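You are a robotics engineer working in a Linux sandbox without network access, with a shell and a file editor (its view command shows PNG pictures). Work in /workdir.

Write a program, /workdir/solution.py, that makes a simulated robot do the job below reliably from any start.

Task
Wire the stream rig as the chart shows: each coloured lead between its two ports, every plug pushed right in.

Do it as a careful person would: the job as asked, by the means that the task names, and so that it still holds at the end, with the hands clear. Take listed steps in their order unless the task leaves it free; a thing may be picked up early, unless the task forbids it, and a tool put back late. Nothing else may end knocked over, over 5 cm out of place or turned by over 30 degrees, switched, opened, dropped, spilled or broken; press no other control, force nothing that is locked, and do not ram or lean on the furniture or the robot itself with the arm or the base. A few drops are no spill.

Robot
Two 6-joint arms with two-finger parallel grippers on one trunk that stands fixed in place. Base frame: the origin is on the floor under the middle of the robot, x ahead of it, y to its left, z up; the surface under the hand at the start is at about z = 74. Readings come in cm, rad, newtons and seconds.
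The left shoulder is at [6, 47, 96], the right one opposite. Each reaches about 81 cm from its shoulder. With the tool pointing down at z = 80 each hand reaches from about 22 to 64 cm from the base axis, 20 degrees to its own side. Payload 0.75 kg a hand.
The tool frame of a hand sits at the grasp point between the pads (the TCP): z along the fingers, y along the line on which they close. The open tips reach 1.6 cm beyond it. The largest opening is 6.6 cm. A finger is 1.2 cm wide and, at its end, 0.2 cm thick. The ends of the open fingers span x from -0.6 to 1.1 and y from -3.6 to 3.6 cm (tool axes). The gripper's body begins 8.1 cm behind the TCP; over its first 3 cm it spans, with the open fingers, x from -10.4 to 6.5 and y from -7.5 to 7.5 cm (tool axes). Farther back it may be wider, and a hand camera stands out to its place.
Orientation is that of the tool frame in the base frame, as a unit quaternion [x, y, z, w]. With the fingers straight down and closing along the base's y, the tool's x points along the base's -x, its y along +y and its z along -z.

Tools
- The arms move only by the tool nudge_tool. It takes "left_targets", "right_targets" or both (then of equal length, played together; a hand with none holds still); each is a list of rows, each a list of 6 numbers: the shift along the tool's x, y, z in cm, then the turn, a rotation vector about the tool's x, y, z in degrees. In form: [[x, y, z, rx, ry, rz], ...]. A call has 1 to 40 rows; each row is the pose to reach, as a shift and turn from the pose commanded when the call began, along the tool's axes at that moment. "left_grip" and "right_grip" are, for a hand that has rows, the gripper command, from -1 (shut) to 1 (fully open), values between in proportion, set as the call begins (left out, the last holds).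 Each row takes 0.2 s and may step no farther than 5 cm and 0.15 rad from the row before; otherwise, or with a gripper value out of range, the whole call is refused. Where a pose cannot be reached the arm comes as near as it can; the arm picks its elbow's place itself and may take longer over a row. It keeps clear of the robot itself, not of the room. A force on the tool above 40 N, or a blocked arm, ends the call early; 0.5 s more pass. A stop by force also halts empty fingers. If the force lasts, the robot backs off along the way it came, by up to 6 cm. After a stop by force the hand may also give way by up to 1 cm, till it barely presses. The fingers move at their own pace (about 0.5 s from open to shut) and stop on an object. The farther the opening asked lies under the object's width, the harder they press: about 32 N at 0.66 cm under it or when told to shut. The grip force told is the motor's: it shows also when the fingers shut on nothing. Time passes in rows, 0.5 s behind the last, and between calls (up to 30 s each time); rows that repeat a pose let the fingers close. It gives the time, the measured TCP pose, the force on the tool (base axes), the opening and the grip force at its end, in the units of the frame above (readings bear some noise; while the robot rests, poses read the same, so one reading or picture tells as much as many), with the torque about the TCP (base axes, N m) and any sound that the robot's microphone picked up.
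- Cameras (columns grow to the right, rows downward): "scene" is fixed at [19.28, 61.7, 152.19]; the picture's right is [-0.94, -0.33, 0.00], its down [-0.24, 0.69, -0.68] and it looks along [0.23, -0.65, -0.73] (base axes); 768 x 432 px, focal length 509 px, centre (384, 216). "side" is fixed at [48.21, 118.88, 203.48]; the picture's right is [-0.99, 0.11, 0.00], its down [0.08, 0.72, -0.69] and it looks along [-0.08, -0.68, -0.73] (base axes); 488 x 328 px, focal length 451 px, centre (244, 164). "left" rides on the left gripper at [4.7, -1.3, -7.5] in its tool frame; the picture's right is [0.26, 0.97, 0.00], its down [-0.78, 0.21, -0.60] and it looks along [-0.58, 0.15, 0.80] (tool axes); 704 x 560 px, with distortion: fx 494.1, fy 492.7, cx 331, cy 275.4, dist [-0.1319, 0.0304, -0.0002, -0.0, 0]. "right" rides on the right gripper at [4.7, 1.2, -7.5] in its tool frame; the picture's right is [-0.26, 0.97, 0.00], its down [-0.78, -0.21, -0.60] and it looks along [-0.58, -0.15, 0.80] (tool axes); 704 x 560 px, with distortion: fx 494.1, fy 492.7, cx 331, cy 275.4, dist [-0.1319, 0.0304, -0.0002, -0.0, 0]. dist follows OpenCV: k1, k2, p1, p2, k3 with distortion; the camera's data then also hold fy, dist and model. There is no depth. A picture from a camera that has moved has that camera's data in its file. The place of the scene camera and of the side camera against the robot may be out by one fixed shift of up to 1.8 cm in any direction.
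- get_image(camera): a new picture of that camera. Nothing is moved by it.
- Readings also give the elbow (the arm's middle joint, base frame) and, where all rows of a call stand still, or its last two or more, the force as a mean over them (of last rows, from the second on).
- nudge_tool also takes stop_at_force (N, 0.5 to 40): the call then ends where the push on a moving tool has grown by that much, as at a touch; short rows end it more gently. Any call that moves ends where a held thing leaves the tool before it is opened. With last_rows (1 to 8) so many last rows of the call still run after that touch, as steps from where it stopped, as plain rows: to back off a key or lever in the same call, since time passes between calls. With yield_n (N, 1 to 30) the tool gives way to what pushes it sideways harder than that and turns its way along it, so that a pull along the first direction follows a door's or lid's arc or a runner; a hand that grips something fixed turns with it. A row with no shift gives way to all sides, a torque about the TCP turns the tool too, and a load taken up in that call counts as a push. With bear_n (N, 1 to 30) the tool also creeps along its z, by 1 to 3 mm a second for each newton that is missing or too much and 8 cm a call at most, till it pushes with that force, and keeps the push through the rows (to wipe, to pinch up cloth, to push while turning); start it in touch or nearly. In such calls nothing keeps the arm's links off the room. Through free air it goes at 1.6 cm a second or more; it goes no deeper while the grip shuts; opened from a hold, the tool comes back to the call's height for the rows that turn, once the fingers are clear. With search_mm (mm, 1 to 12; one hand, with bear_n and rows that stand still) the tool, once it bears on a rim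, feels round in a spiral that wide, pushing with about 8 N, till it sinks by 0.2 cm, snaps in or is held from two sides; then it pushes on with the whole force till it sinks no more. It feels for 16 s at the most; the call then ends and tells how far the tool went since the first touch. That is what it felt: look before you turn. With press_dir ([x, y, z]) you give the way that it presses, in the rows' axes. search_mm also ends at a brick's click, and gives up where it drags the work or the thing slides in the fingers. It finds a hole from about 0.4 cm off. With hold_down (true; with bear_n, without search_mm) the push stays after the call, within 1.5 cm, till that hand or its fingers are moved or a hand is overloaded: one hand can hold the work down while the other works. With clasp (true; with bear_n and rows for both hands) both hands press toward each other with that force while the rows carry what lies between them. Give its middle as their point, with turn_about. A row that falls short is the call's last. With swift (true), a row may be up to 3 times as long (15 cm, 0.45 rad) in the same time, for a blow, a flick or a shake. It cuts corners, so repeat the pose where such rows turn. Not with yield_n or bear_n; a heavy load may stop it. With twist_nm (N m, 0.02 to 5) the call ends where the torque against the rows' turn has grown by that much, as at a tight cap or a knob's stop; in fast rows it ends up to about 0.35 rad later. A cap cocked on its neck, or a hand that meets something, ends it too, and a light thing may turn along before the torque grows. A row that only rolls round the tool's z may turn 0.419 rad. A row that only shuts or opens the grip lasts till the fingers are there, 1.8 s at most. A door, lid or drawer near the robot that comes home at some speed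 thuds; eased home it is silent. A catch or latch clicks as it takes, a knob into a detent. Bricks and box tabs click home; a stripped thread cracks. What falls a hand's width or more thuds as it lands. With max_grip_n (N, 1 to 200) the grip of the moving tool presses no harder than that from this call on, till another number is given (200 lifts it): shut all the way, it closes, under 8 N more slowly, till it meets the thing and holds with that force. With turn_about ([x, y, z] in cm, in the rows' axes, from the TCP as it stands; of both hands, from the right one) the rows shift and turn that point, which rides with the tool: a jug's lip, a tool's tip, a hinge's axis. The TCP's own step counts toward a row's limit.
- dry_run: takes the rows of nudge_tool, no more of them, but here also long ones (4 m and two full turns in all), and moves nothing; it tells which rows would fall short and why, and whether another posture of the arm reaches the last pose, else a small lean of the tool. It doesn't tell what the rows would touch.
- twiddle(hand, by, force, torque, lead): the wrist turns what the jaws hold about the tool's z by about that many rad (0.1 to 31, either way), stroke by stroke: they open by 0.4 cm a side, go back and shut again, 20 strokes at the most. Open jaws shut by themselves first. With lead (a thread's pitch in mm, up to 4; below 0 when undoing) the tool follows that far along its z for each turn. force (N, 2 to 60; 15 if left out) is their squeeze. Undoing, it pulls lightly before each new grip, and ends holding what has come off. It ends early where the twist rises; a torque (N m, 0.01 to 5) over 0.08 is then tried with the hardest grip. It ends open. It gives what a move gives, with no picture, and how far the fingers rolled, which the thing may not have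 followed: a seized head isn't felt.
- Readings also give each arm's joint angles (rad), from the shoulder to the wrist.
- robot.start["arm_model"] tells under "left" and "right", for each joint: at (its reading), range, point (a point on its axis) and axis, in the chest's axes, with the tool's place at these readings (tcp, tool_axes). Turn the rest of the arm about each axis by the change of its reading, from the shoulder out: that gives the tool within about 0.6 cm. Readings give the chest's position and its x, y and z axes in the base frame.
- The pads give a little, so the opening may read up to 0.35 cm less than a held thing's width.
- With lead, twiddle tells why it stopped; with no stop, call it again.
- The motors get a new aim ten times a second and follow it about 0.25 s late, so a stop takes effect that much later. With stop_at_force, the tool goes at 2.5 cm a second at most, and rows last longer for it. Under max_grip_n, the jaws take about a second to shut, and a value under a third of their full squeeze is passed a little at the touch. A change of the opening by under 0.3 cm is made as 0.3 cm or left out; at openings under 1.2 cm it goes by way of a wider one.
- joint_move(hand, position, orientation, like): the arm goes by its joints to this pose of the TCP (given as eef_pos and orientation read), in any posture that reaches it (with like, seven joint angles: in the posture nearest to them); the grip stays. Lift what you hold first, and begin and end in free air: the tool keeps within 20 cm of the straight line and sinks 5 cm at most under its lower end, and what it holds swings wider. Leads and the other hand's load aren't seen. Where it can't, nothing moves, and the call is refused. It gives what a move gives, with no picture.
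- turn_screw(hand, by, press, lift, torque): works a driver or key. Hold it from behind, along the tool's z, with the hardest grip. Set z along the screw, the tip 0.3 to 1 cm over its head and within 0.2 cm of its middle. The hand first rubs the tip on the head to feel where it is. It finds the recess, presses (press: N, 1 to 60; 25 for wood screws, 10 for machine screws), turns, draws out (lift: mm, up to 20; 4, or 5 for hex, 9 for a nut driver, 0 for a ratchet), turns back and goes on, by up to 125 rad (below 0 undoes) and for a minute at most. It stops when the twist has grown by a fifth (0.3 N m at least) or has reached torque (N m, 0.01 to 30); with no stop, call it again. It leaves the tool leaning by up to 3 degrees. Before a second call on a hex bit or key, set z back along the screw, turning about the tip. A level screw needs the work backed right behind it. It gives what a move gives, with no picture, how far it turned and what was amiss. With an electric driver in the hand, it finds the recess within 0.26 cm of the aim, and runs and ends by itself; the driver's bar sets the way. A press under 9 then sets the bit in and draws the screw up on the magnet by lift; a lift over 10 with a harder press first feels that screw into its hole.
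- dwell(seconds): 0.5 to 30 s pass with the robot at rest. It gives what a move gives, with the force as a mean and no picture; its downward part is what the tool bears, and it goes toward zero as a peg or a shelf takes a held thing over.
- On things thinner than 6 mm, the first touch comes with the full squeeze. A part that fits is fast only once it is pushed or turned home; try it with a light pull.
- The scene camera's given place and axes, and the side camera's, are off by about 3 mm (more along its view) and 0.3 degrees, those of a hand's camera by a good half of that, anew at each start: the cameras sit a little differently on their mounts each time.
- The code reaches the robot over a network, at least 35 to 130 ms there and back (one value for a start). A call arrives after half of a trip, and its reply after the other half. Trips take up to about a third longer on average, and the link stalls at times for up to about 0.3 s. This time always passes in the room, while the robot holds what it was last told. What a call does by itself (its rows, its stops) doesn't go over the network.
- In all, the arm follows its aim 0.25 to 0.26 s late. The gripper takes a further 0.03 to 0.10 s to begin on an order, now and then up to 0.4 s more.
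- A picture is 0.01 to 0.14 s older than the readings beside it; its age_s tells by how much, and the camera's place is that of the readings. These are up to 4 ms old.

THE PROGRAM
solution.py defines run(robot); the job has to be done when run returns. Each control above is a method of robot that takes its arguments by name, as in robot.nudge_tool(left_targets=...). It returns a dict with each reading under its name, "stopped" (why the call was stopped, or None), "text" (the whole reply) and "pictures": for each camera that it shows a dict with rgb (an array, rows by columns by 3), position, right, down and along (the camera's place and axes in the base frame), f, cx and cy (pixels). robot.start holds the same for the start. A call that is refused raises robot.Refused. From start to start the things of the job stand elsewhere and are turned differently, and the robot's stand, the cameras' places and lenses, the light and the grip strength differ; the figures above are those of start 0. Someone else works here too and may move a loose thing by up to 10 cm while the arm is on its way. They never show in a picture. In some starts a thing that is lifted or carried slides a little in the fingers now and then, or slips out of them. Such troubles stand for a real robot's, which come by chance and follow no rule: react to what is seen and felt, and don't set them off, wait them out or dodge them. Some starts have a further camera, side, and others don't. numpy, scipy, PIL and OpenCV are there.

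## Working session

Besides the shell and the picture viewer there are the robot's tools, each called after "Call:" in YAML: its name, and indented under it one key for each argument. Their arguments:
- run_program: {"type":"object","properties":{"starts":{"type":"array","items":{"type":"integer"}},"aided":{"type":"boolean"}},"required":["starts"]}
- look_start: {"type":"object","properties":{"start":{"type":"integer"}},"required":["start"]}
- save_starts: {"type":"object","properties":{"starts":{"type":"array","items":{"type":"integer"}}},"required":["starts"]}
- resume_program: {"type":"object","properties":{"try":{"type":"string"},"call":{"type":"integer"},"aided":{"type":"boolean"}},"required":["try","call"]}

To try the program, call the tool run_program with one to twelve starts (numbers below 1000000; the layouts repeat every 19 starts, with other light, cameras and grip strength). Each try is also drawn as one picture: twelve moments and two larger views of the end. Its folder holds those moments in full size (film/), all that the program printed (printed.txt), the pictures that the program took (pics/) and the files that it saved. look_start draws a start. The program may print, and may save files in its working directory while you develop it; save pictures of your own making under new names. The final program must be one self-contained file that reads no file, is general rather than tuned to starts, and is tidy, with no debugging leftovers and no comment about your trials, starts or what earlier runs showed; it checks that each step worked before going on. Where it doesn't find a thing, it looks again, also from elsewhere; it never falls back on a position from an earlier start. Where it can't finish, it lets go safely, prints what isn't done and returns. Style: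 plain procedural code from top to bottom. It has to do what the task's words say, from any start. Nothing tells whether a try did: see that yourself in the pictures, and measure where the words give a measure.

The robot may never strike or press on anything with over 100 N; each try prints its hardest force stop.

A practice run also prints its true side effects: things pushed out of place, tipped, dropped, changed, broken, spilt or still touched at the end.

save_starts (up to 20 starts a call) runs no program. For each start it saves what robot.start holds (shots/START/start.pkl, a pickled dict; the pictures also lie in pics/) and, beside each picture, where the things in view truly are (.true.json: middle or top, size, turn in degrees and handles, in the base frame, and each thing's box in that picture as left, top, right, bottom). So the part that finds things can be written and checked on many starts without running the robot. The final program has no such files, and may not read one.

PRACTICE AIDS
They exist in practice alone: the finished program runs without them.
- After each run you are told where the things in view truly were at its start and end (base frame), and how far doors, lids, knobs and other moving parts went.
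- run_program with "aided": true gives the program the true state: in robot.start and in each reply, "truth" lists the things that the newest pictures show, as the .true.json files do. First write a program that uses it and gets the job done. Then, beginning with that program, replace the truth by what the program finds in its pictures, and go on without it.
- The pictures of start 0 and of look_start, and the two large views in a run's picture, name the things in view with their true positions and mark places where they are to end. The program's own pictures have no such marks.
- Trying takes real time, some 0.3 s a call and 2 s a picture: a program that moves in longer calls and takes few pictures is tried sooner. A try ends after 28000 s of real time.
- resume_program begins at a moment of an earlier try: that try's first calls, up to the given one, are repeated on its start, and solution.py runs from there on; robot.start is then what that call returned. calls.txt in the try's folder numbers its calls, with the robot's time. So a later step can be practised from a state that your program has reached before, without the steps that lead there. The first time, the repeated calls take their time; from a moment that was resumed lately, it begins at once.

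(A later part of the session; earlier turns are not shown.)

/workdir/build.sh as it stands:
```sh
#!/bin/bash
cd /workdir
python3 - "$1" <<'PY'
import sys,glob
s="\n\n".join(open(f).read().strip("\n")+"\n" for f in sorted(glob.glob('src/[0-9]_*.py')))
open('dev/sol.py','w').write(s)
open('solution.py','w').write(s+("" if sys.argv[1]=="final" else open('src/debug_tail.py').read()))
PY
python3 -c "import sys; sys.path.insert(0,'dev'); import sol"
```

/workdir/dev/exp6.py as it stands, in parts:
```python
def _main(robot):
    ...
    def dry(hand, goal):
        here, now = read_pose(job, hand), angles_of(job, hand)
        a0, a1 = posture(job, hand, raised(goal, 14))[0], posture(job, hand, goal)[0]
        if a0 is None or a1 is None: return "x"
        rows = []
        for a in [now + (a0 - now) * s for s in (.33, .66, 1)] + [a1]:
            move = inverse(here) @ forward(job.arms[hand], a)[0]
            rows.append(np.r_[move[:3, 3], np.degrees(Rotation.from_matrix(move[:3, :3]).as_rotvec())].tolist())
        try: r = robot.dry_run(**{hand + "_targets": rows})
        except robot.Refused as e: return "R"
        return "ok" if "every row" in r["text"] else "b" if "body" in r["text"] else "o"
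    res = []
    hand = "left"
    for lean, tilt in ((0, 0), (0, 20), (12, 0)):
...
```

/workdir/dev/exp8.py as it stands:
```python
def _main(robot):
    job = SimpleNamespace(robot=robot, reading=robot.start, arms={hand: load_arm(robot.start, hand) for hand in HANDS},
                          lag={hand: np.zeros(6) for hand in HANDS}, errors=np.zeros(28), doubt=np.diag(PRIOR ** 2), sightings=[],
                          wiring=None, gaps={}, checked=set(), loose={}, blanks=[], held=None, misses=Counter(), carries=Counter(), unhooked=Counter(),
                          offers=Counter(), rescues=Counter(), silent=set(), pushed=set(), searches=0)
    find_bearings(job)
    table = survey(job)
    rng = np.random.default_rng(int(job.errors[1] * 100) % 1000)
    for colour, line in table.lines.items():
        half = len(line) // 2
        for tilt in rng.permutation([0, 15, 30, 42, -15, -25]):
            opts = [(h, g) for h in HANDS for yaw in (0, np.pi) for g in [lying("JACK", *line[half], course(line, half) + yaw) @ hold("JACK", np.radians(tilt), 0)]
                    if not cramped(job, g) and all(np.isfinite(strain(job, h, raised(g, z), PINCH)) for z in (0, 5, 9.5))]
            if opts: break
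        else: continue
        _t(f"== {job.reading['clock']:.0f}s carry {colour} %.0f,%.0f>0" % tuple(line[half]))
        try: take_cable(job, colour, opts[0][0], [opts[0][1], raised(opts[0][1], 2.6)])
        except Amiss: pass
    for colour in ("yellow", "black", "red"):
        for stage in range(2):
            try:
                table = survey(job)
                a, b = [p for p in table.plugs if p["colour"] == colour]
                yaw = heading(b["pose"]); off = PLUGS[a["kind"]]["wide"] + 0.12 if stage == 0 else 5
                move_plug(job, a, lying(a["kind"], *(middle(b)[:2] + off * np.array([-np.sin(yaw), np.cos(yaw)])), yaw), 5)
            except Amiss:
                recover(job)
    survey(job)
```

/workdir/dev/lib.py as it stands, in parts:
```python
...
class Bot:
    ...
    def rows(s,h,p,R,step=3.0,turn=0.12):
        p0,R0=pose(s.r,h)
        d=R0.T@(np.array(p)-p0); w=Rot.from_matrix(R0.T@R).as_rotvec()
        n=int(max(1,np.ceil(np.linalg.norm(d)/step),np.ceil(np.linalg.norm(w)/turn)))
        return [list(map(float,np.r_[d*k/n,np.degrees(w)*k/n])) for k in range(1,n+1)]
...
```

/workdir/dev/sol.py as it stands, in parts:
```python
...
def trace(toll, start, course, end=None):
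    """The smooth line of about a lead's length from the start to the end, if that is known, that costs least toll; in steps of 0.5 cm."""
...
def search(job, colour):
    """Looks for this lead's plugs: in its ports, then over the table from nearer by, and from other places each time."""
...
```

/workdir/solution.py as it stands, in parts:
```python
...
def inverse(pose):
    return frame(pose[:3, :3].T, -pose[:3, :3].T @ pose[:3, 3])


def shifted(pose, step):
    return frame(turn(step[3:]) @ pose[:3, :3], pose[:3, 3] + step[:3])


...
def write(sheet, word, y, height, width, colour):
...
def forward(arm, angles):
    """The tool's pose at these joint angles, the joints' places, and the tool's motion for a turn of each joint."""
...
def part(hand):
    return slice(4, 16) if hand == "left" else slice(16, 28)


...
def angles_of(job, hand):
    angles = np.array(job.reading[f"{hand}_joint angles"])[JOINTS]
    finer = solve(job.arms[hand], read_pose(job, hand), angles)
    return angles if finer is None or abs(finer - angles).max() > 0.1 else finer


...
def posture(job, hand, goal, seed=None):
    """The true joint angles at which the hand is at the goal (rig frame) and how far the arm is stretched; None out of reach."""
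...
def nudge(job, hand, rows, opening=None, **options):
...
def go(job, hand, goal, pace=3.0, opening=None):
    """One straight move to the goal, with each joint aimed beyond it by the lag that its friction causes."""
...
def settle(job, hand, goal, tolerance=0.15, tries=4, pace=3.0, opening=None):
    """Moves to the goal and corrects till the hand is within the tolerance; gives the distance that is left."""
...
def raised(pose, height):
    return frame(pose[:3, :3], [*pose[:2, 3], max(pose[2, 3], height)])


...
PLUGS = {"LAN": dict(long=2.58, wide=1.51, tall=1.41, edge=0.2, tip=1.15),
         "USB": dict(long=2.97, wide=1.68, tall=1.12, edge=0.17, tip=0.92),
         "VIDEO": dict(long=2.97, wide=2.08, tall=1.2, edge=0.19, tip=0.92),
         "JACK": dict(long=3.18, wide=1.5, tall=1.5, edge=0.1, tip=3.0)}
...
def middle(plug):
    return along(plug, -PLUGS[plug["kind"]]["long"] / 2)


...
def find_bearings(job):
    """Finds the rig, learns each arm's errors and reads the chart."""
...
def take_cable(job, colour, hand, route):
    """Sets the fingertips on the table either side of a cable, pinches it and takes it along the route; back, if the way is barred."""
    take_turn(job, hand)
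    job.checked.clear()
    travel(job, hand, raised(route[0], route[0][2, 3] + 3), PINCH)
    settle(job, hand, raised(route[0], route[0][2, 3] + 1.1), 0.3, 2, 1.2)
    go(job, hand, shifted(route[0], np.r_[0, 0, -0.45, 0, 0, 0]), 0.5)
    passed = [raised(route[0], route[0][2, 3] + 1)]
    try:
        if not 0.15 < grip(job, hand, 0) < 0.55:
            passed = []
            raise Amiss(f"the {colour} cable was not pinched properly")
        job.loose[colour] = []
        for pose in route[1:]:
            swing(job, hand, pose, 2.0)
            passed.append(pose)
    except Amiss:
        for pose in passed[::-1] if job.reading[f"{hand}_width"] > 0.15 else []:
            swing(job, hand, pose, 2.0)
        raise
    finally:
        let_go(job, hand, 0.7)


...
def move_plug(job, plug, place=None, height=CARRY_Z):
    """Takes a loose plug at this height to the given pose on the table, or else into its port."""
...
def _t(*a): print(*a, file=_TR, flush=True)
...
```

Call:
run_program:
  starts: [25,27,28,30]

```text
start 25: the program ran to its end; ended at 252 s after 172 calls; force stops 1, the hardest at 40 N; side effects: none; picture: runs/030_start25/film.png
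truly, at the start (base frame, cm): blue lead middle [26.9, 25.7, 74.3]; blue plug middle [37.2, 28.8, 74.7], turned -88.0 degrees; blue plug middle [37.4, 23.6, 74.7], turned -88.0 degrees; red lead middle [35.7, 31.2, 74.4]; red plug middle [46.0, 31.4, 74.5], turned -104.0 degrees; red plug middle [44.7, 26.3, 74.5], turned -104.0 degrees; black lead middle [36.1, 16.0, 74.3]; black plug middle [46.1, 18.4, 74.6], turned -91.0 degrees; black plug middle [46.0, 13.2, 74.6], turned -91.0 degrees; purple lead middle [34.4, 2.6, 74.3]; purple plug middle [43.5, 7.6, 74.5], turned -75.0 degrees; purple plug middle [44.8, 2.6, 74.5], turned -75.0 degrees; yellow lead middle [27.2, -1.0, 74.4]; yellow plug middle [37.6, -2.1, 74.7], turned -108.0 degrees; yellow plug middle [35.8, -7.0, 74.7], turned -112.0 degrees; orange lead middle [33.9, -10.4, 74.3]
truly, at the end (base frame, cm): blue lead middle [26.9, 25.7, 74.3]; blue plug middle [37.2, 28.8, 74.7], turned -88.0 degrees; blue plug middle [37.4, 23.6, 74.7], turned -88.0 degrees; red lead middle [34.9, 29.4, 74.4]; red plug middle [45.0, 30.5, 74.5], turned -100.0 degrees; red plug middle [44.3, 25.4, 74.5], turned -99.0 degrees; black lead middle [36.4, 14.7, 74.3]; black plug middle [46.2, 17.9, 74.6], turned -87.0 degrees; black plug middle [46.4, 12.6, 74.6], turned -86.0 degrees; purple lead middle [33.7, 1.8, 74.3]; purple plug middle [43.4, 7.3, 74.5], turned -72.0 degrees; purple plug middle [43.6, 0.6, 74.5], turned -77.0 degrees; yellow lead middle [26.0, -3.8, 74.3]; yellow plug middle [36.3, -4.1, 74.7], turned -105.0 degrees; yellow plug middle [35.1, -8.9, 74.9], turned -107.0 degrees; orange lead middle [33.3, -11.8, 74.3]
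real 213s cpu 29s pics 32 rss 273

start 27: the program ran to its end; ended at 278 s after 192 calls; force stops 3, the hardest at 42 N; side effects: none; picture: runs/030_start27/film.png
truly, at the start (base frame, cm): blue lead middle [35.4, 29.9, 74.3]; blue plug middle [46.1, 29.5, 74.7], turned -106.0 degrees; blue plug middle [44.7, 24.6, 74.7], turned -106.0 degrees; red lead middle [34.2, 11.9, 74.3]; red plug middle [43.3, 16.7, 74.5], turned -75.0 degrees; red plug middle [44.6, 11.6, 74.5], turned -75.0 degrees; black lead middle [26.0, 2.8, 74.4]; black plug middle [34.9, 8.2, 74.6], turned -72.0 degrees; black plug middle [35.9, 3.5, 74.7], turned -70.0 degrees; purple lead middle [36.0, 3.6, 74.3]; purple plug middle [46.0, 6.7, 74.5], turned -87.0 degrees; purple plug middle [46.2, 1.5, 74.5], turned -87.0 degrees; yellow lead middle [33.9, -16.8, 74.3]; yellow plug middle [42.2, -10.3, 74.7], turned -66.0 degrees; yellow plug middle [44.3, -15.1, 74.7], turned -66.0 degrees; orange lead middle [31.6, -24.3, 74.3]
truly, at the end (base frame, cm): blue lead middle [35.1, 30.2, 74.3]; blue plug middle [45.5, 29.8, 74.7], turned -112.0 degrees; blue plug middle [44.5, 24.6, 74.7], turned -106.0 degrees; red lead middle [33.3, 11.4, 74.3]; red plug middle [42.1, 16.6, 74.5], turned -73.0 degrees; red plug middle [43.8, 11.7, 74.5], turned -71.0 degrees; black lead middle [26.1, 2.7, 74.5]; black plug middle [35.0, 7.2, 74.7], turned -81.0 degrees; black plug middle [36.4, 2.7, 74.7], turned -77.0 degrees; purple lead middle [35.5, 4.7, 74.3]; purple plug middle [45.0, 9.9, 74.5], turned -82.0 degrees; purple plug middle [45.9, 1.4, 74.5], turned -87.0 degrees; yellow lead middle [34.6, -18.3, 74.4]; yellow plug middle [43.3, -12.5, 74.7], turned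 -70.0 degrees; yellow plug middle [45.0, -16.9, 74.7], turned -68.0 degrees; orange lead middle [31.6, -24.3, 74.3]
real 231s cpu 28s pics 32 rss 272

start 28: the program ran to its end; ended at 247 s after 182 calls; force stops 1, the hardest at 40 N; side effects: none; picture: runs/030_start28/film.png
truly, at the start (base frame, cm): blue lead middle [33.6, 20.3, 74.3]; blue plug middle [41.9, 27.0, 74.7], turned -65.0 degrees; blue plug middle [44.1, 22.3, 74.7], turned -65.0 degrees; red lead middle [32.9, 10.0, 74.3]; red plug middle [41.2, 16.2, 74.5], turned -68.0 degrees; red plug middle [43.1, 11.3, 74.5], turned -68.0 degrees; black lead middle [35.6, -2.1, 74.3]; black plug middle [43.8, 4.0, 74.6], turned -67.0 degrees; black plug middle [45.7, -0.8, 74.6], turned -71.0 degrees; purple lead middle [31.5, -7.6, 74.4]; purple plug middle [41.4, -7.5, 74.6], turned -103.0 degrees; purple plug middle [41.6, -10.3, 74.5], turned -95.0 degrees; yellow lead middle [35.1, -15.0, 74.3]; yellow plug middle [45.5, -16.8, 74.7], turned -113.0 degrees; yellow plug middle [43.1, -21.4, 74.7], turned -114.0 degrees; orange lead middle [27.6, -34.9, 74.3]
truly, at the end (base frame, cm): blue lead middle [33.0, 20.2, 74.3]; blue plug middle [41.1, 26.7, 74.7], turned -70.0 degrees; blue plug middle [43.7, 22.2, 74.7], turned -65.0 degrees; red lead middle [34.0, 7.7, 74.3]; red plug middle [41.6, 14.5, 74.5], turned -64.0 degrees; red plug middle [44.1, 10.2, 74.5], turned -61.0 degrees; black lead middle [35.2, -2.8, 74.3]; black plug middle [44.5, 1.6, 74.6], turned -79.0 degrees; black plug middle [45.3, -3.4, 74.6], turned -78.0 degrees; purple lead middle [29.5, -5.9, 74.5]; purple plug middle [39.5, -9.3, 74.6], turned -114.0 degrees; purple plug middle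 [37.8, -10.8, 74.5], turned -108.0 degrees; yellow lead middle [33.2, -18.2, 74.3]; yellow plug middle [43.6, -18.0, 74.7], turned -104.0 degrees; yellow plug middle [42.4, -22.9, 74.7], turned -102.0 degrees; orange lead middle [27.6, -34.9, 74.3]
real 214s cpu 29s pics 32 rss 274

start 30: the program ran to its end; ended at 257 s after 195 calls; force stops 2, the hardest at 40 N; side effects: none; picture: runs/030_start30/film.png
truly, at the start (base frame, cm): blue lead middle [35.9, 25.9, 74.3]; blue plug middle [43.9, 33.2, 74.7], turned -62.0 degrees; blue plug middle [46.1, 28.5, 74.7], turned -61.0 degrees; red lead middle [32.3, 18.9, 74.4]; red plug middle [42.0, 22.7, 74.6], turned -83.0 degrees; red plug middle [42.7, 17.4, 74.5], turned -85.0 degrees; black lead middle [37.6, 6.5, 74.3]; black plug middle [46.5, 11.3, 74.6], turned -76.0 degrees; black plug middle [47.8, 6.3, 74.6], turned -76.0 degrees; purple lead middle [39.7, -0.7, 74.3]; purple plug middle [50.0, 0.8, 74.5], turned -97.0 degrees; purple plug middle [49.4, -4.4, 74.5], turned -97.0 degrees; yellow lead middle [39.9, -13.7, 74.3]; yellow plug middle [49.5, -9.5, 74.7], turned -80.0 degrees; yellow plug middle [50.4, -14.6, 74.7], turned -80.0 degrees; orange lead middle [28.4, -17.0, 74.3]
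truly, at the end (base frame, cm): blue lead middle [35.2, 25.7, 74.3]; blue plug middle [43.3, 32.8, 74.7], turned -65.0 degrees; blue plug middle [45.6, 28.2, 74.7], turned -61.0 degrees; red lead middle [32.5, 17.4, 74.3]; red plug middle [42.1, 21.3, 74.5], turned -82.0 degrees; red plug middle [42.7, 16.5, 74.5], turned -82.0 degrees; black lead middle [38.5, 6.7, 74.3]; black plug middle [47.9, 10.6, 74.6], turned -81.0 degrees; black plug middle [48.6, 5.4, 74.6], turned -82.0 degrees; purple lead middle [39.2, -0.4, 74.3]; purple plug middle [49.2, 1.0, 74.5], turned -101.0 degrees; purple plug middle [49.3, -4.4, 74.5], turned -100.0 degrees; yellow lead middle [40.9, -15.3, 74.3]; yellow plug middle [50.0, -10.3, 74.7], turned -75.0 degrees; yellow plug middle [51.4, -15.3, 74.7], turned -75.0 degrees; orange lead middle [28.8, -17.0, 74.7]
real 214s cpu 28s pics 32 rss 273
```

```bash
cd /workdir; python3 - <<'E'
import sys,re,glob
for d in sorted(glob.glob('runs/030_*')):
    print('#',d); out=[]
    for x in open(d+'/trace.txt'):
        m=re.match(r'\s+([\d.]+) ([lr]) (\S+) \[(.*?)\] \[(.*?)\] F \[(.*?)\] w (\S+)(.*)',x)
        if x.startswith('=='): out.append('\n'+x.strip()[3:])
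        elif m:
            if re.search('take_cable/(settle|go|grip)|take_hold|descend',m[3]) and 'let_go' not in m[3]: out.append('z%.1f F%d w%s%s'%(float(m[4].split()[2]),float(m[6].split()[2]),m[7],'S'*('stop' in m[8]))+(' t'+m[5].split()[2] if 'grip' in m[3] else ''))
        elif re.match(r'\s*(take|again|!!|overlay)',x): out.append(re.sub(' +',' ',x.strip())[:60])
    print(' | '.join(out))
E
```

```text
# runs/030_start25

36s carry black -19,9>0 | z2.6 F1 w2.41 | z1.5 F12 w2.38 | z1.5 F13 w0.3 t-25. | 
54s carry orange -21,-15>0 | z2.7 F2 w2.38 | z1.4 F3 w2.35 | z1.4 F4 w0.28 t-26. | 
70s carry purple -21,-6>0 | z3.0 F3 w2.39 | z1.8 F14 w2.29 | z1.8 F9 w0.26 t43. | 
88s carry red -19,25>0 | z2.7 F2 w2.44 | z1.9 F28 w2.5 | z1.9 F-1 w1.61S t43. | !! AMISS the red cable was not pinched properly | 
118s UNHOOK Yl(-11.3,-8.9,-17;0.98) | again Yl(-11.2,-9.0,-19;0.99) z 0.7 [-19. 0. 0.] | take right 15 [0.45 0.7 ] 0.2 | z3.9 F2 w2.7 | z3.5 F-4 w2.7 | z4.0 F-4 w2.7 | z2.3 F2 w2.7 | z2.2 F5 w2.71 | z2.2 F6 w1.4 t15. | 
140s UNHOOK Yl(-12.8,-13.1,-27;0.98) | again Yl(-12.7,-13.2,-27;0.99) z 0.71 [-27. -0. 0.] | take right 15 [0.7 0.45] 0.2 | z4.2 F2 w2.69 | z3.8 F-3 w2.69 | z4.0 F-5 w2.69 | z2.1 F2 w2.69 | z2.0 F1 w2.69 | z2.0 F2 w1.4 t16. | 
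163s UNHOOK Kl(-2.9,11.5,-3;0.96) | again Kl(-2.9,11.5,-3;0.84) z 0.6 [-3. -0. -0.] | take left 15 [0.7 0.7] 0.2 | z4.1 F2 w3.5 | z4.0 F2 w3.5 | z3.9 F2 w3.5 | z2.0 F2 w3.5 | z1.9 F3 w3.5 | z1.9 F1 w2.0 t16. | 
185s UNHOOK Kl(-2.4,8.5,-10;0.73) | again Kl(-2.4,8.5,-9;0.82) z 0.66 [-9. 1. 0.] | take left 15 [0.7 0.45] 0.2 | z4.6 F2 w3.19 | z4.0 F1 w3.19 | z3.9 F3 w3.19 | z2.0 F4 w3.18 | z1.9 F5 w2.02 t15. | 
208s UNHOOK Rl(-2.6,24.4,-14;0.99) | again Rl(-2.6,24.3,-15;0.99) z 0.53 [-15. 0. 1.] | take left 15 [0.7 0.7] 0.2 | z4.0 F2 w3.1 | z2.0 F2 w3.1 | z2.0 F-5 w3.1 | z2.0 F1 w1.58 t15. | 
229s UNHOOK Rl(-3.7,20.9,-19;0.98) | again Rl(-3.7,21.0,-20;1.00) z 0.55 [-20. 1. -0.] | take left 10 [0.7 0.45] 0.2 | z4.1 F2 w2.78 | z3.9 F2 w2.78 | z3.7 F1 w2.78 | z3.9 F0 w2.78 | z2.0 F4 w2.78 | z2.0 F6 w1.58 t10.
# runs/030_start27

37s carry blue -20,35>0 | z2.8 F3 w2.38 | z1.7 F32 w2.38 | z1.7 F4 w0.33S t-15. | 
55s carry green -23,-41>0 | z2.8 F3 w2.38 | z1.9 F37 w2.48 | z1.9 F3 w2.41S t30. | !! AMISS the green cable was not pinched properly | 
76s carry orange -23,-21>0 | z3.0 F3 w2.41 | z3.0 F3 w2.41 | z3.0 F4 w2.41 | z3.0 F2 w0.0 t-15. | !! AMISS the orange cable was not pinched properly | 
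92s carry purple -19,6>0 | z2.6 F2 w2.44 | z2.7 F2 w2.44 | z1.7 F8 w2.38 | z1.7 F8 w0.33 t-14. | 
111s carry red -21,13>0 | z2.8 F3 w2.41 | z1.8 F20 w2.38 | z1.8 F21 w0.33 t15. | 
121s carry yellow -21,-17>0 | z2.7 F3 w2.41 | z1.6 F24 w2.57 | z1.6 F7 w2.11S t-26. | !! AMISS the yellow cable was not pinched properly | 
141s UNHOOK Yl(-7.0,-7.4,24;0.99) | again Yl(-6.9,-7.5,23;0.99) z 0.7 [23. -1. -1.] | take right 15 [0.7 0.7] 0.2 | z4.3 F2 w2.87 | z4.1 F2 w2.87 | z3.8 F2 w2.87 | z1.8 F7 w2.87 | z1.9 F2 w2.87 | z1.8 F3 w1.39 t16. | 
164s UNHOOK Yl(-5.1,-11.0,15;0.98) | again Yl(-5.0,-11.0,15;0.99) z 0.7 [15. -0. -0.] | take right 15 [0.7 0.7] 0.2 | z3.9 F3 w2.9 | z3.6 F-4 w2.9 | z4.0 F-5 w2.9 | z4.1 F-4 w2.9 | z1.9 F3 w2.9 | z1.9 F2 w1.39 t16. | 
187s UNHOOK Kl(-13.9,11.4,11;0.93) | again Kl(-13.9,11.4,12;0.89) z 0.61 [12. 0. 0.] | overlay 20 0.0,0.0 0.0 | take left 15 [0.7 0.7] 0.2 | z7.0 F2 w0.0 | z3.4 F2 w0.0 | z3.0 F2 w0.0 | z3.0 F-3 w0.0 | z3.0 F-4 w3.5 t15. | z2.1 F3 w3.5 | z2.0 F3 w2.05 t15. | 
212s UNHOOK Kl(-13.4,8.6,10;0.97) | again Kl(-13.4,8.6,12;0.86) z 0.6 [12. 2. 0.] | overlay 23 0.0,0.0 0.0 | take left 15 [0.7 0.7] 0.2 | z6.8 F1 w0.0 | z3.3 F2 w0.0 | z3.0 F2 w0.0 | z3.0 F0 w0.0 | z3.1 F1 w0.0 | z3.2 F1 w3.5 t13. | z2.3 F2 w3.5 | z2.1 F3 w3.5 | z2.1 F6 w2.01 t13. | 
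237s UNHOOK Rl(-6.6,19.6,12;0.99) | again Rl(-6.5,19.7,12;0.99) z 0.54 [12. 0. 0.] | take left 15 [0.7 0.7] 0.2 | z4.0 F2 w3.1 | z2.0 F2 w3.1 | z1.9 F6 w1.58 t15. | 
257s UNHOOK Rl(-5.2,17.5,7;0.99) | again Rl(-5.2,17.6,7;0.99) z 0.54 [7. 0. 0.] | take left 15 [0.7 0.45] 0.2 | z3.8 F2 w2.77 | z2.1 F3 w2.77 | z2.0 F2 w2.77 | z2.0 F4 w1.58 t15.
# runs/030_start28

36s carry black -19,3>0 | z2.7 F3 w2.38 | z2.5 F2 w2.38 | z1.6 F8 w2.38 | z1.6 F6 w0.42 t-26. | 
54s carry blue -21,25>0 | z2.6 F2 w2.41 | z1.6 F22 w2.47 | z1.6 F1 w1.17S t0. | !! AMISS the blue cable was not pinched properly | 
67s carry purple -24,1>0 | z2.8 F2 w2.36 | z2.7 F2 w2.36 | z2.5 F4 w0.0 t-15. | !! AMISS the purple cable was not pinched properly | 
82s carry red -22,15>0 | z2.7 F2 w2.4 | z2.7 F2 w2.4 | z1.8 F20 w2.4 | z1.8 F17 w0.34 t15. | 
97s carry yellow -20,-4>0 | z2.8 F3 w2.38 | z1.8 F20 w2.38 | z1.8 F21 w0.34 t15. | 
121s UNHOOK Yl(-3.1,-8.7,-25;0.98) | again Yl(-3.0,-8.9,-27;0.99) z 0.68 [-27. -1. -1.] | take right 20 [0.7 0.7] 0.2 | z4.0 F3 w2.91 | z3.9 F1 w2.91 | z3.9 F1 w2.91 | z2.1 F3 w2.91 | z2.1 F3 w2.91 | z2.0 F2 w1.39 t21. | 
140s UNHOOK Yl(-5.8,-11.9,-23;0.99) | again Yl(-5.7,-12.0,-24;0.99) z 0.7 [-24. -0. -0.] | take right 15 [0.7 0.55] 0.2 | z4.6 F1 w2.79 | z3.9 F3 w2.79 | z2.0 F2 w2.79 | z2.0 F5 w1.39 t15. | 
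158s UNHOOK Kl(-4.4,12.0,21;0.93) | again Kl(-4.3,12.1,21;0.92) z 0.57 [21. -1. -0.] | take right 25 [0.7 0.7] 0.2 | z4.0 F2 w3.49 | z3.4 F-4 w3.49 | z3.8 F-5 w3.49 | z4.1 F-4 w3.49 | z2.4 F2 w3.49 | z2.0 F2 w3.49 | z1.9 F1 w1.99 t26. | 
182s UNHOOK Kl(-4.8,8.0,3;0.93) | again Kl(-4.7,7.9,2;0.90) z 0.57 [ 2. -1. -0.] | take right 20 [0.7 0.55] 0.2 | z4.2 F2 w3.3 | z4.1 F-1 w3.3 | z3.5 F-3 w3.3 | z3.5 F-5 w3.3 | z2.6 F3 w3.3 | z2.0 F3 w3.3 | z2.0 F2 w2.01 t21. | 
205s UNHOOK Rl(-7.5,24.4,15;0.98) | again Rl(-7.5,24.4,15;0.99) z 0.54 [15. 0. 0.] | take left 15 [0.7 0.7] 0.2 | z3.8 F2 w3.09 | z3.8 F1 w3.09 | z3.9 F-4 w3.09 | z3.9 F-4 w3.09 | z2.0 F2 w3.09 | z2.0 F2 w1.6 t15. | 
226s UNHOOK Rl(-5.6,21.1,19;0.98) | again Rl(-5.5,21.1,20;0.99) z 0.54 [20. 0. 1.] | take left 15 [0.7 0.55] 0.2 | z4.0 F2 w2.89 | z4.1 F2 w2.89 | z3.9 F1 w2.89 | z3.9 F0 w2.89 | z2.3 F3 w2.89 | z1.8 F3 w2.89 | z1.9 F2 w1.6 t15.
# runs/030_start30

35s carry black -22,8>0 | z2.7 F3 w2.4 | z1.6 F14 w2.42 | z1.6 F12 w0.3 t0. | 
51s carry blue -24,26>0 | z2.9 F2 w2.4 | z1.7 F25 w2.4 | z1.7 F1 w0.65S t15. | !! AMISS the blue cable was not pinched properly | 
60s carry green -26,-28>0 | z2.9 F3 w2.4 | z1.9 F30 w2.27 | z1.9 F1 w0.62S t15. | !! AMISS the green cable was not pinched properly | 
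75s carry purple -21,3>0 | z2.8 F2 w2.4 | z1.7 F11 w2.48 | z1.7 F12 w0.2 t42. | 
92s carry red -28,21>0 | z4.7 F2 w2.4 | z4.7 F2 w2.4 | z4.6 F3 w2.4 | z4.6 F3 w0.0 t42. | !! AMISS the red cable was not pinched properly | 
101s carry yellow -20,-12>0 | z2.8 F3 w2.38 | z1.8 F21 w2.48 | z1.8 F20 w0.5 t-15. | 
123s UNHOOK Yl(-4.7,-6.1,9;0.99) | again Yl(-4.6,-6.1,9;0.99) z 0.7 [ 9. -0. -1.] | take right 15 [0.7 0.7] 0.2 | z4.3 F2 w2.9 | z3.5 F-3 w2.9 | z4.0 F-3 w2.9 | z4.0 F-3 w2.9 | z2.4 F2 w2.9 | z2.0 F2 w2.9 | z1.9 F4 w1.4 t16. | 
146s UNHOOK Yl(-2.7,-9.3,7;0.99) | again Yl(-2.6,-9.4,6;0.99) z 0.69 [ 6. -0. -1.] | take right 15 [0.7 0.55] 0.2 | z4.3 F2 w2.8 | z3.7 F-4 w2.8 | z4.0 F-4 w2.8 | z4.2 F2 w2.8 | z2.1 F3 w2.8 | z1.9 F1 w2.8 | z1.8 F3 w1.4 t16. | 
168s UNHOOK Kl(-6.9,14.6,7;0.93) | again Kl(-6.9,14.7,7;0.87) z 0.59 [ 7. -0. 0.] | take left 15 [0.7 0.7] 0.2 | z4.0 F2 w3.5 | z3.6 F-3 w3.5 | z3.8 F-4 w3.5 | z2.3 F3 w3.5 | z1.9 F2 w3.5 | z2.0 F3 w2.0 t15. | 
190s UNHOOK Kl(-5.4,11.7,1;0.94) | again Kl(-5.4,11.8,1;0.91) z 0.61 [ 1. -1. -0.] | take left 15 [0.7 0.6] 0.2 | z4.3 F2 w3.4 | z3.6 F-3 w3.4 | z3.9 F-4 w3.4 | z4.1 F1 w3.4 | z2.2 F2 w3.4 | z2.0 F2 w3.4 | z2.0 F2 w1.98 t16. | 
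213s UNHOOK Rl(-11.8,25.7,8;0.99) | again Rl(-11.7,25.7,8;0.99) z 0.55 [ 8. 1. -0.] | take left 15 [0.7 0.7] 0.2 | z3.8 F1 w3.08 | z4.0 F-4 w3.08 | z3.9 F-4 w3.08 | z2.1 F3 w3.08 | z2.1 F3 w1.57 t14. | 
234s UNHOOK Rl(-11.3,22.2,1;0.99) | again Rl(-11.3,22.2,1;0.99) z 0.56 [1. 0. 0.] | take left 15 [0.7 0.45] 0.2 | z4.0 F2 w2.77 | z3.9 F2 w2.77 | z3.8 F2 w2.77 | z3.9 F2 w2.77 | z2.2 F2 w2.77 | z1.9 F2 w2.77 | z1.9 F5 w1.57 t15.
```

```bash
cd /workdir; python3 - <<'E'
def sub(f,a,b,n=1):
    s=open(f).read(); assert s.count(a)==1,(f,a,s.count(a)); open(f,'w').write(s.replace(a,b))
sub('src/6_job.py','''    settle(job, hand, raised(route[0], route[0][2, 3] + 1.1), 0.3, 2, 1.2)
    go(job, hand, shifted(route[0], np.r_[0, 0, -0.45, 0, 0, 0]), 0.5)
''','''    settle(job, hand, raised(route[0], route[0][2, 3] + 0.6), 0.35, 2, 1.2)
    nudge(job, hand, [[0.0] * 6] * 8, bear_n=2, press_dir=(-route[0][2, :3]).tolist())
''')
sub('dev/exp8.py','''                move_plug(job, a,''','''                globals()["finger_room"] = (lambda v, p: np.array([0.7, 0.45 + np.linalg.norm(middle(a) - middle(b)) - PLUGS[a["kind"]]["wide"]])) if stage else plain
                move_plug(job, a,''')
sub('dev/exp8.py','''    find_bearings(job)
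''','''    find_bearings(job); plain = finger_room
''')
sub('dev/exp8.py','''        _t(f"== ''','''        rows = []
        for pose in (raised(opts[0][1], 9.5), opts[0][1]):
            h = opts[0][0]; q = posture(job, h, pose)[0] - job.errors[part(h)][:6]
            mv = inverse(forward(job.arms[h], angles_of(job, h))[0]) @ forward(job.arms[h], q)[0]
            rows.append(np.r_[mv[:3, 3], np.degrees(Rotation.from_matrix(mv[:3, :3]).as_rotvec())].tolist())
        try: _t("!! dry", robot.dry_run(**{h + "_targets": rows})["text"].replace("\\n", " "))
        except Exception as e: _t("!! dry", repr(e))
        _t(f"== ''')
E
./build.sh dbg; cat dev/exp8.py >> solution.py
cat > dev/e8.py <<'E'
import sys,re,glob
for d in sorted(glob.glob('/workdir/runs/'+sys.argv[1]+'_*')):
    print('#',d); out=[]
    for x in open(d+'/trace.txt'):
        m=re.match(r'\s+([\d.]+) ([lr]) (\S+) \[(.*?)\] \[(.*?)\] F \[(.*?)\] w (\S+)(.*)',x)
        if x.startswith('=='): out.append(('\n' if 'UNH' in x else '')+x.strip()[3:])
        elif m:
            if re.search('take_cable(/settle|/go|/grip|$)|take_hold|descend',m[3]) and 'let_go' not in m[3]: out.append('z%.1f F%d w%s%s'%(float(m[4].split()[2]),float(m[6].split()[2]),m[7],'S'*('stop' in m[8]))+(' t'+m[5].split()[2] if 'grip' in m[3] else ''))
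        elif re.match(r'\s*(take|!!)',x): out.append(('\n' if 'dry' in x else '')+re.sub(' +',' ',x.strip())[:130])
    print(' | '.join(out))
E
```

```text
(no output)
```

Call:
run_program:
  starts: [27,28,30]

```text
start 27: the program ran to its end; ended at 302 s after 216 calls; force stops 0; side effects: none; picture: runs/031_start27/film.png
truly, at the start (base frame, cm): blue lead middle [35.4, 29.9, 74.3]; blue plug middle [46.1, 29.5, 74.7], turned -106.0 degrees; blue plug middle [44.7, 24.6, 74.7], turned -106.0 degrees; red lead middle [34.2, 11.9, 74.3]; red plug middle [43.3, 16.7, 74.5], turned -75.0 degrees; red plug middle [44.6, 11.6, 74.5], turned -75.0 degrees; black lead middle [26.0, 2.8, 74.4]; black plug middle [34.9, 8.2, 74.6], turned -72.0 degrees; black plug middle [35.9, 3.5, 74.7], turned -70.0 degrees; purple lead middle [36.0, 3.6, 74.3]; purple plug middle [46.0, 6.7, 74.5], turned -87.0 degrees; purple plug middle [46.2, 1.5, 74.5], turned -87.0 degrees; yellow lead middle [33.9, -16.8, 74.3]; yellow plug middle [42.2, -10.3, 74.7], turned -66.0 degrees; yellow plug middle [44.3, -15.1, 74.7], turned -66.0 degrees; orange lead middle [31.6, -24.3, 74.3]
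truly, at the end (base frame, cm): blue lead middle [35.2, 30.2, 74.3]; blue plug middle [45.4, 29.9, 74.7], turned -113.0 degrees; blue plug middle [44.9, 24.5, 74.7], turned -106.0 degrees; red lead middle [34.7, 11.9, 74.3]; red plug middle [44.3, 15.5, 74.5], turned -83.0 degrees; red plug middle [45.0, 11.4, 74.5], turned -76.0 degrees; black lead middle [26.7, 1.8, 74.4]; black plug middle [35.1, 8.1, 74.6], turned -71.0 degrees; black plug middle [37.0, 1.8, 74.7], turned -71.0 degrees; purple lead middle [35.9, 3.1, 74.3]; purple plug middle [45.2, 7.8, 74.5], turned -80.0 degrees; purple plug middle [46.5, 1.5, 74.5], turned -82.0 degrees; yellow lead middle [34.9, -17.6, 74.3]; yellow plug middle [44.2, -14.3, 74.7], turned -87.0 degrees; yellow plug middle [45.6, -17.9, 74.7], turned -80.0 degrees; orange lead middle [31.6, -24.3, 74.3]
real 261s cpu 29s pics 32 rss 273

start 28: the program ran to its end; ended at 273 s after 197 calls; force stops 1, the hardest at 40 N; side effects: rig yellow lead b is still touched; picture: runs/031_start28/film.png
truly, at the start (base frame, cm): blue lead middle [33.6, 20.3, 74.3]; blue plug middle [41.9, 27.0, 74.7], turned -65.0 degrees; blue plug middle [44.1, 22.3, 74.7], turned -65.0 degrees; red lead middle [32.9, 10.0, 74.3]; red plug middle [41.2, 16.2, 74.5], turned -68.0 degrees; red plug middle [43.1, 11.3, 74.5], turned -68.0 degrees; black lead middle [35.6, -2.1, 74.3]; black plug middle [43.8, 4.0, 74.6], turned -67.0 degrees; black plug middle [45.7, -0.8, 74.6], turned -71.0 degrees; purple lead middle [31.5, -7.6, 74.4]; purple plug middle [41.4, -7.5, 74.6], turned -103.0 degrees; purple plug middle [41.6, -10.3, 74.5], turned -95.0 degrees; yellow lead middle [35.1, -15.0, 74.3]; yellow plug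 middle [45.5, -16.8, 74.7], turned -113.0 degrees; yellow plug middle [43.1, -21.4, 74.7], turned -114.0 degrees; orange lead middle [27.6, -34.9, 74.3]
truly, at the end (base frame, cm): blue lead middle [32.8, 20.1, 74.3]; blue plug middle [40.8, 26.8, 74.7], turned -70.0 degrees; blue plug middle [43.6, 22.1, 74.7], turned -64.0 degrees; red lead middle [33.4, 10.5, 74.3]; red plug middle [42.5, 15.3, 74.5], turned -76.0 degrees; red plug middle [43.1, 12.1, 74.5], turned -65.0 degrees; black lead middle [34.2, -4.1, 74.3]; black plug middle [40.7, 2.9, 74.6], turned -62.0 degrees; black plug middle [45.0, -1.6, 74.6], turned -67.0 degrees; purple lead middle [29.9, -9.5, 74.5]; purple plug middle [39.2, -6.0, 74.6], turned -85.0 degrees; purple plug middle [40.5, -9.8, 74.5], turned -80.0 degrees; yellow lead middle [26.9, -22.0, 105.0]; yellow plug middle [28.3, -21.9, 87.6], turned -26.0 degrees; yellow plug middle [31.2, -28.4, 114.8], turned -124.0 degrees; orange lead middle [27.6, -34.9, 74.3]
real 324s cpu 30s pics 32 rss 269

start 30: the program ran to its end; ended at 288 s after 210 calls; force stops 0; side effects: none; picture: runs/031_start30/film.png
truly, at the start (base frame, cm): blue lead middle [35.9, 25.9, 74.3]; blue plug middle [43.9, 33.2, 74.7], turned -62.0 degrees; blue plug middle [46.1, 28.5, 74.7], turned -61.0 degrees; red lead middle [32.3, 18.9, 74.4]; red plug middle [42.0, 22.7, 74.6], turned -83.0 degrees; red plug middle [42.7, 17.4, 74.5], turned -85.0 degrees; black lead middle [37.6, 6.5, 74.3]; black plug middle [46.5, 11.3, 74.6], turned -76.0 degrees; black plug middle [47.8, 6.3, 74.6], turned -76.0 degrees; purple lead middle [39.7, -0.7, 74.3]; purple plug middle [50.0, 0.8, 74.5], turned -97.0 degrees; purple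 plug middle [49.4, -4.4, 74.5], turned -97.0 degrees; yellow lead middle [39.9, -13.7, 74.3]; yellow plug middle [49.5, -9.5, 74.7], turned -80.0 degrees; yellow plug middle [50.4, -14.6, 74.7], turned -80.0 degrees; orange lead middle [28.4, -17.0, 74.3]
truly, at the end (base frame, cm): blue lead middle [35.4, 26.3, 74.3]; blue plug middle [43.1, 32.8, 74.7], turned -70.0 degrees; blue plug middle [46.4, 28.7, 74.7], turned -64.0 degrees; red lead middle [32.8, 17.1, 74.3]; red plug middle [42.8, 18.9, 74.5], turned -92.0 degrees; red plug middle [42.7, 16.8, 74.5], turned -78.0 degrees; black lead middle [38.3, 6.2, 74.3]; black plug middle [47.3, 11.1, 74.6], turned -75.0 degrees; black plug middle [48.7, 5.4, 74.6], turned -79.0 degrees; purple lead middle [39.6, -0.8, 74.3]; purple plug middle [49.7, 0.9, 74.5], turned -97.0 degrees; purple plug middle [49.6, -4.4, 74.5], turned -99.0 degrees; yellow lead middle [40.7, -16.0, 74.3]; yellow plug middle [49.8, -10.8, 74.7], turned -76.0 degrees; yellow plug middle [51.2, -16.7, 74.7], turned -77.0 degrees; orange lead middle [29.7, -12.8, 74.3]
real 254s cpu 29s pics 32 rss 271
```

```bash
cd /workdir; python3 dev/e8.py 031
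```

```text
# /workdir/runs/031_start27

!! dry left hand would fall short: row 1, 2 (row 1: joint 6 at its end (1 is at the shoulder); short by 23.7 cm and 2.025 rad; ano | 36s carry blue -20,35>0 | z2.2 F3 w2.38 | z1.8 F3 w2.38 | z1.8 F3 w0.3 t-15. | 
!! dry right hand would fall short: row 1, 2 (row 1: joint 6 at its end (1 is at the shoulder); short by 14.6 cm and 1.117 rad; an | 55s carry green -23,-42>0 | z2.4 F3 w2.38 | z2.1 F3 w2.38 | z2.1 F3 w0.26 t30. | 
!! dry right hand would fall short: row 1, 2 (row 1: joint 6 at its end (1 is at the shoulder); short by 16.2 cm and 2.199 rad; no | 78s carry orange -23,-21>0 | z3.1 F3 w2.44 | z3.1 F3 w2.44 | z3.0 F3 w2.44 | z2.9 F2 w0.0 t-15. | !! AMISS the orange cable was not pinched properly | 
!! dry every row is in reach | 94s carry purple -19,6>0 | z2.1 F2 w2.38 | z1.6 F6 w2.38 | z1.6 F6 w0.3 t-15. | 
!! dry every row is in reach | 113s carry red -21,13>0 | z2.3 F3 w2.41 | z1.8 F12 w2.41 | z1.8 F12 w0.33 t15. | 
!! dry every row is in reach | 124s carry yellow -21,-17>0 | z2.2 F2 w2.44 | z1.6 F6 w2.48 | z1.6 F13 w0.3 t-26. | 
146s UNHOOK Yl(-7.0,-7.3,19;0.99) | take right 15 [0.7 0.7] 0.2 | z4.2 F2 w2.9 | z3.7 F-4 w2.9 | z4.0 F-4 w2.9 | z2.2 F2 w2.9 | z2.0 F1 w2.9 | z2.0 F4 w1.39 t15. | 
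171s UNHOOK Yl(-4.9,-10.5,10;0.99) | take right 15 [0.7 2.06] 0.2 | z4.6 F3 w4.29 | z4.0 F3 w4.29 | z3.8 F2 w4.29 | z3.8 F-2 w4.29 | z3.1 F21 w4.36 | z3.2 F16 w6.57 t17. | z3.0 F-4 w6.6 | z3.7 F-4 w4.29 | z3.8 F-4 w4.29 | z1.9 F3 w4.29 | z2.2 F2 w4.29 | !! AMISS the yellow plug was not gripped properly | 
195s UNHOOK Kl(-14.0,11.4,12;0.91) | take left 15 [0.7 0.7] 0.2 | z7.0 F1 w0.0 | z3.3 F2 w0.0 | z3.1 F2 w0.0 | z3.1 F2 w0.0 | z3.1 F2 w3.5 t14. | z2.1 F3 w3.5 | z2.0 F5 w1.98 t15. | 
220s UNHOOK Kl(-12.6,8.6,11;0.91) | take left 15 [0.7 0.7] 0.2 | z6.9 F2 w0.0 | z3.1 F1 w0.0 | z3.0 F2 w0.0 | z3.0 F-5 w0.0 | z3.2 F-4 w0.0 | z3.2 F-4 w3.5 t14. | z2.9 F12 w3.43 | z2.8 F22 w3.37 | z2.8 F22 w6.01 t15. | z2.8 F-2 w6.07 | z3.4 F-4 w3.46 | z3.9 F-4 w3.46 | z2.3 F2 w3.46 | z2.1 F6 w3.43 | z2.1 F7 w1.98 t14. | 
253s UNHOOK Rl(-5.8,19.7,11;0.99) | take left 15 [0.7 0.7] 0.2 | z3.9 F2 w3.1 | z3.9 F1 w3.1 | z3.9 F2 w3.1 | z3.8 F-5 w3.1 | z2.0 F3 w3.1 | z2.0 F6 w1.58 t15. | 
276s UNHOOK Rl(-4.3,16.5,-0;0.98) | take left 15 [0.7 1.04] 0.2 | z3.9 F2 w3.37 | z3.7 F-4 w3.37 | z4.0 F-5 w3.37 | z4.0 F-4 w3.37 | z2.8 F9 w3.33 | z2.8 F18 w3.37 | z2.8 F19 w6.01 t14. | z2.9 F-3 w6.07 | z3.5 F-4 w3.37 | z4.0 F-5 w3.37 | z2.8 F12 w3.3 | z2.8 F15 w3.33 | !! AMISS the red plug was not gripped properly
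# /workdir/runs/031_start28

!! dry every row is in reach | 35s carry black -19,4>0 | z2.4 F3 w2.38 | z2.2 F2 w2.38 | z1.9 F6 w2.38 | z1.9 F8 w0.0 t-25. | !! AMISS the black cable was not pinched properly | 
!! dry every row is in reach | 48s carry blue -21,25>0 | z2.2 F3 w2.41 | z1.6 F7 w2.41 | z1.6 F10 w0.31 t0. | 
!! dry every row is in reach | 66s carry purple -24,1>0 | z2.4 F2 w2.43 | z2.2 F2 w2.43 | z1.6 F6 w2.4 | z1.6 F11 w0.29 t-16. | 
!! dry every row is in reach | 84s carry red -22,15>0 | z2.4 F3 w2.4 | z1.8 F12 w2.41 | z1.8 F11 w0.32 t15. | 
!! dry every row is in reach | 102s carry yellow -20,-4>0 | z2.3 F2 w2.38 | z1.7 F9 w2.38 | z1.8 F11 w0.34 t15. | 
129s UNHOOK Yl(-4.2,-8.2,-25;0.99) | take right 15 [0.7 0.7] 0.2 | z4.4 F3 w2.91 | z4.0 F2 w2.91 | z3.9 F1 w2.91 | z3.8 F-4 w2.91 | z2.1 F3 w2.91 | z2.1 F3 w1.39 t16. | 
149s UNHOOK Yl(-6.2,-11.4,-24;0.99) | take right 15 [0.7 2.12] 0.2 | z4.1 F1 w4.28 | z3.9 F1 w4.28 | z3.9 F-5 w4.28 | z3.1 F22 w4.35 | z3.2 F18 w6.51 t16. | z3.0 F-4 w6.54 | z3.8 F-5 w4.35 | z4.0 F-4 w4.35 | z3.1 F20 w4.35 | !! AMISS the yellow plug was not gripped properly | 
169s UNHOOK Kl(-3.9,12.4,21;0.62) | take right 30 [0.7 0.7] 0.2 | z4.0 F1 w3.5 | z3.0 F8 w3.54 | z2.9 F11 w6.05 t31. | z2.8 F-5 w6.02 | z3.8 F-6 w3.5 | z4.0 F-5 w3.5 | z2.4 F4 w3.5 | z2.4 F5 w3.5 | z2.4 F3 w1.99 t31. | !! AMISS stopped in row 1 (right hand): the force on the tool passed its limit at 40 N (the readings are from after the stop); the | 
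200s UNHOOK Kl(-8.6,11.6,30;0.93) | take left 15 [0.7 5.56] 0.2 | z3.9 F1 w6.6 | z3.9 F2 w6.6 | z2.9 F15 w6.6 | z2.9 F16 w6.6 t16. | z2.9 F-4 w6.6 | z3.8 F-4 w6.6 | z4.4 F1 w6.6 | z2.9 F15 w6.6 | !! AMISS the black plug was not gripped properly | 
218s UNHOOK Rl(-7.8,24.1,15;0.99) | take left 15 [0.7 0.7] 0.2 | z4.0 F1 w3.09 | z3.9 F2 w3.09 | z2.0 F4 w3.09 | z2.0 F3 w1.6 t15. | 
238s UNHOOK Rl(-6.1,21.3,21;0.90) | take left 15 [0.7 0.9] 0.2 | z4.3 F3 w3.3 | z3.9 F1 w3.3 | z3.8 F1 w3.3 | z3.8 F1 w3.3 | z2.8 F12 w3.21 | z2.7 F21 w3.21 | z2.8 F0 w5.87 t15. | z2.5 F-5 w5.87 | z4.0 F-4 w3.37 | z2.4 F5 w3.38 | z2.2 F5 w3.4 | z2.2 F6 w3.26 t14. | !! AMISS the red plug was not gripped properly
# /workdir/runs/031_start30

!! dry every row is in reach | 34s carry black -22,8>0 | z2.2 F1 w2.4 | z1.6 F8 w2.42 | z1.5 F13 w0.3 t-0. | 
!! dry every row is in reach | 51s carry blue -24,26>0 | z2.4 F3 w2.4 | z1.8 F3 w2.4 | z1.8 F2 w0.3 t15. | 
!! dry every row is in reach | 62s carry green -26,-29>0 | z2.2 F3 w2.38 | z1.9 F11 w2.35 | z1.9 F8 w0.3 t15. | 
!! dry every row is in reach | 80s carry purple -21,3>0 | z2.3 F2 w2.42 | z1.8 F7 w2.45 | z1.8 F4 w0.25 t42. | 
!! dry right hand would fall short: row 1, 2 (row 1: the arm would meet the other arm; short by 12.8 cm and 0.716 rad; no clear po | 99s carry red -28,21>0 | z2.4 F3 w2.38 | z1.6 F4 w2.38 | z1.6 F3 w0.25 t42. | 
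!! dry right hand would fall short: row 1, 2 (row 1: joint 6 at its end (1 is at the shoulder); short by 14.2 cm and 1.292 rad; an | 122s carry yellow -20,-12>0 | z2.2 F4 w2.38 | z2.1 F6 w2.38 | z2.1 F4 w0.3 t-15. | 
142s UNHOOK Yl(-4.1,-6.4,9;0.99) | take right 15 [0.7 0.7] 0.2 | z4.3 F2 w2.9 | z3.7 F-4 w2.9 | z3.9 F-5 w2.9 | z2.5 F3 w2.9 | z1.9 F2 w2.9 | z1.8 F3 w1.4 t15. | 
166s UNHOOK Yl(-3.8,-9.7,8;0.98) | take right 15 [0.7 2.23] 0.2 | z4.2 F2 w4.47 | z3.8 F-4 w4.47 | z3.9 F-3 w4.47 | z3.1 F13 w4.53 | z3.2 F0 w6.6 t16. | z3.2 F-3 w6.58 | z3.8 F-5 w4.47 | z3.9 F-3 w4.47 | z2.3 F2 w4.47 | z2.0 F2 w4.47 | z1.9 F2 w1.38 t15. | 
195s UNHOOK Kl(-7.1,14.6,8;0.94) | take left 15 [0.7 0.7] 0.2 | z4.2 F3 w3.45 | z3.9 F2 w3.45 | z3.9 F2 w3.45 | z2.1 F1 w3.45 | z2.1 F3 w3.45 | z2.0 F4 w2.0 t15. | 
216s UNHOOK Kl(-5.1,11.9,1;0.82) | take left 15 [0.7 1.03] 0.2 | z4.4 F2 w3.8 | z4.0 F2 w3.8 | z3.8 F1 w3.8 | z3.7 F-4 w3.8 | z2.9 F8 w3.77 | z2.9 F8 w6.35 t17. | z3.0 F-4 w6.38 | z4.1 F-5 w3.77 | z3.9 F-4 w3.77 | z2.2 F2 w3.77 | z2.0 F3 w3.77 | z2.0 F2 w1.98 t16. | 
244s UNHOOK Rl(-12.3,25.8,5;0.99) | take left 10 [0.7 0.7] 0.2 | z4.0 F2 w3.08 | z3.8 F2 w3.08 | z2.0 F2 w3.08 | z2.0 F3 w1.57 t10. | 
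264s UNHOOK Rl(-10.8,22.4,1;0.99) | take left 15 [0.7 1.66] 0.2 | z3.9 F2 w3.98 | z3.8 F-4 w3.98 | z2.7 F15 w3.92 | z2.7 F24 w3.88 | z2.8 F1 w6.55 t15. | z2.8 F-3 w6.58 | z3.7 F-4 w4.08 | z3.9 F-3 w4.08 | z2.7 F12 w4.0 | z2.7 F23 w3.98 | !! AMISS the red plug was not gripped properly
```

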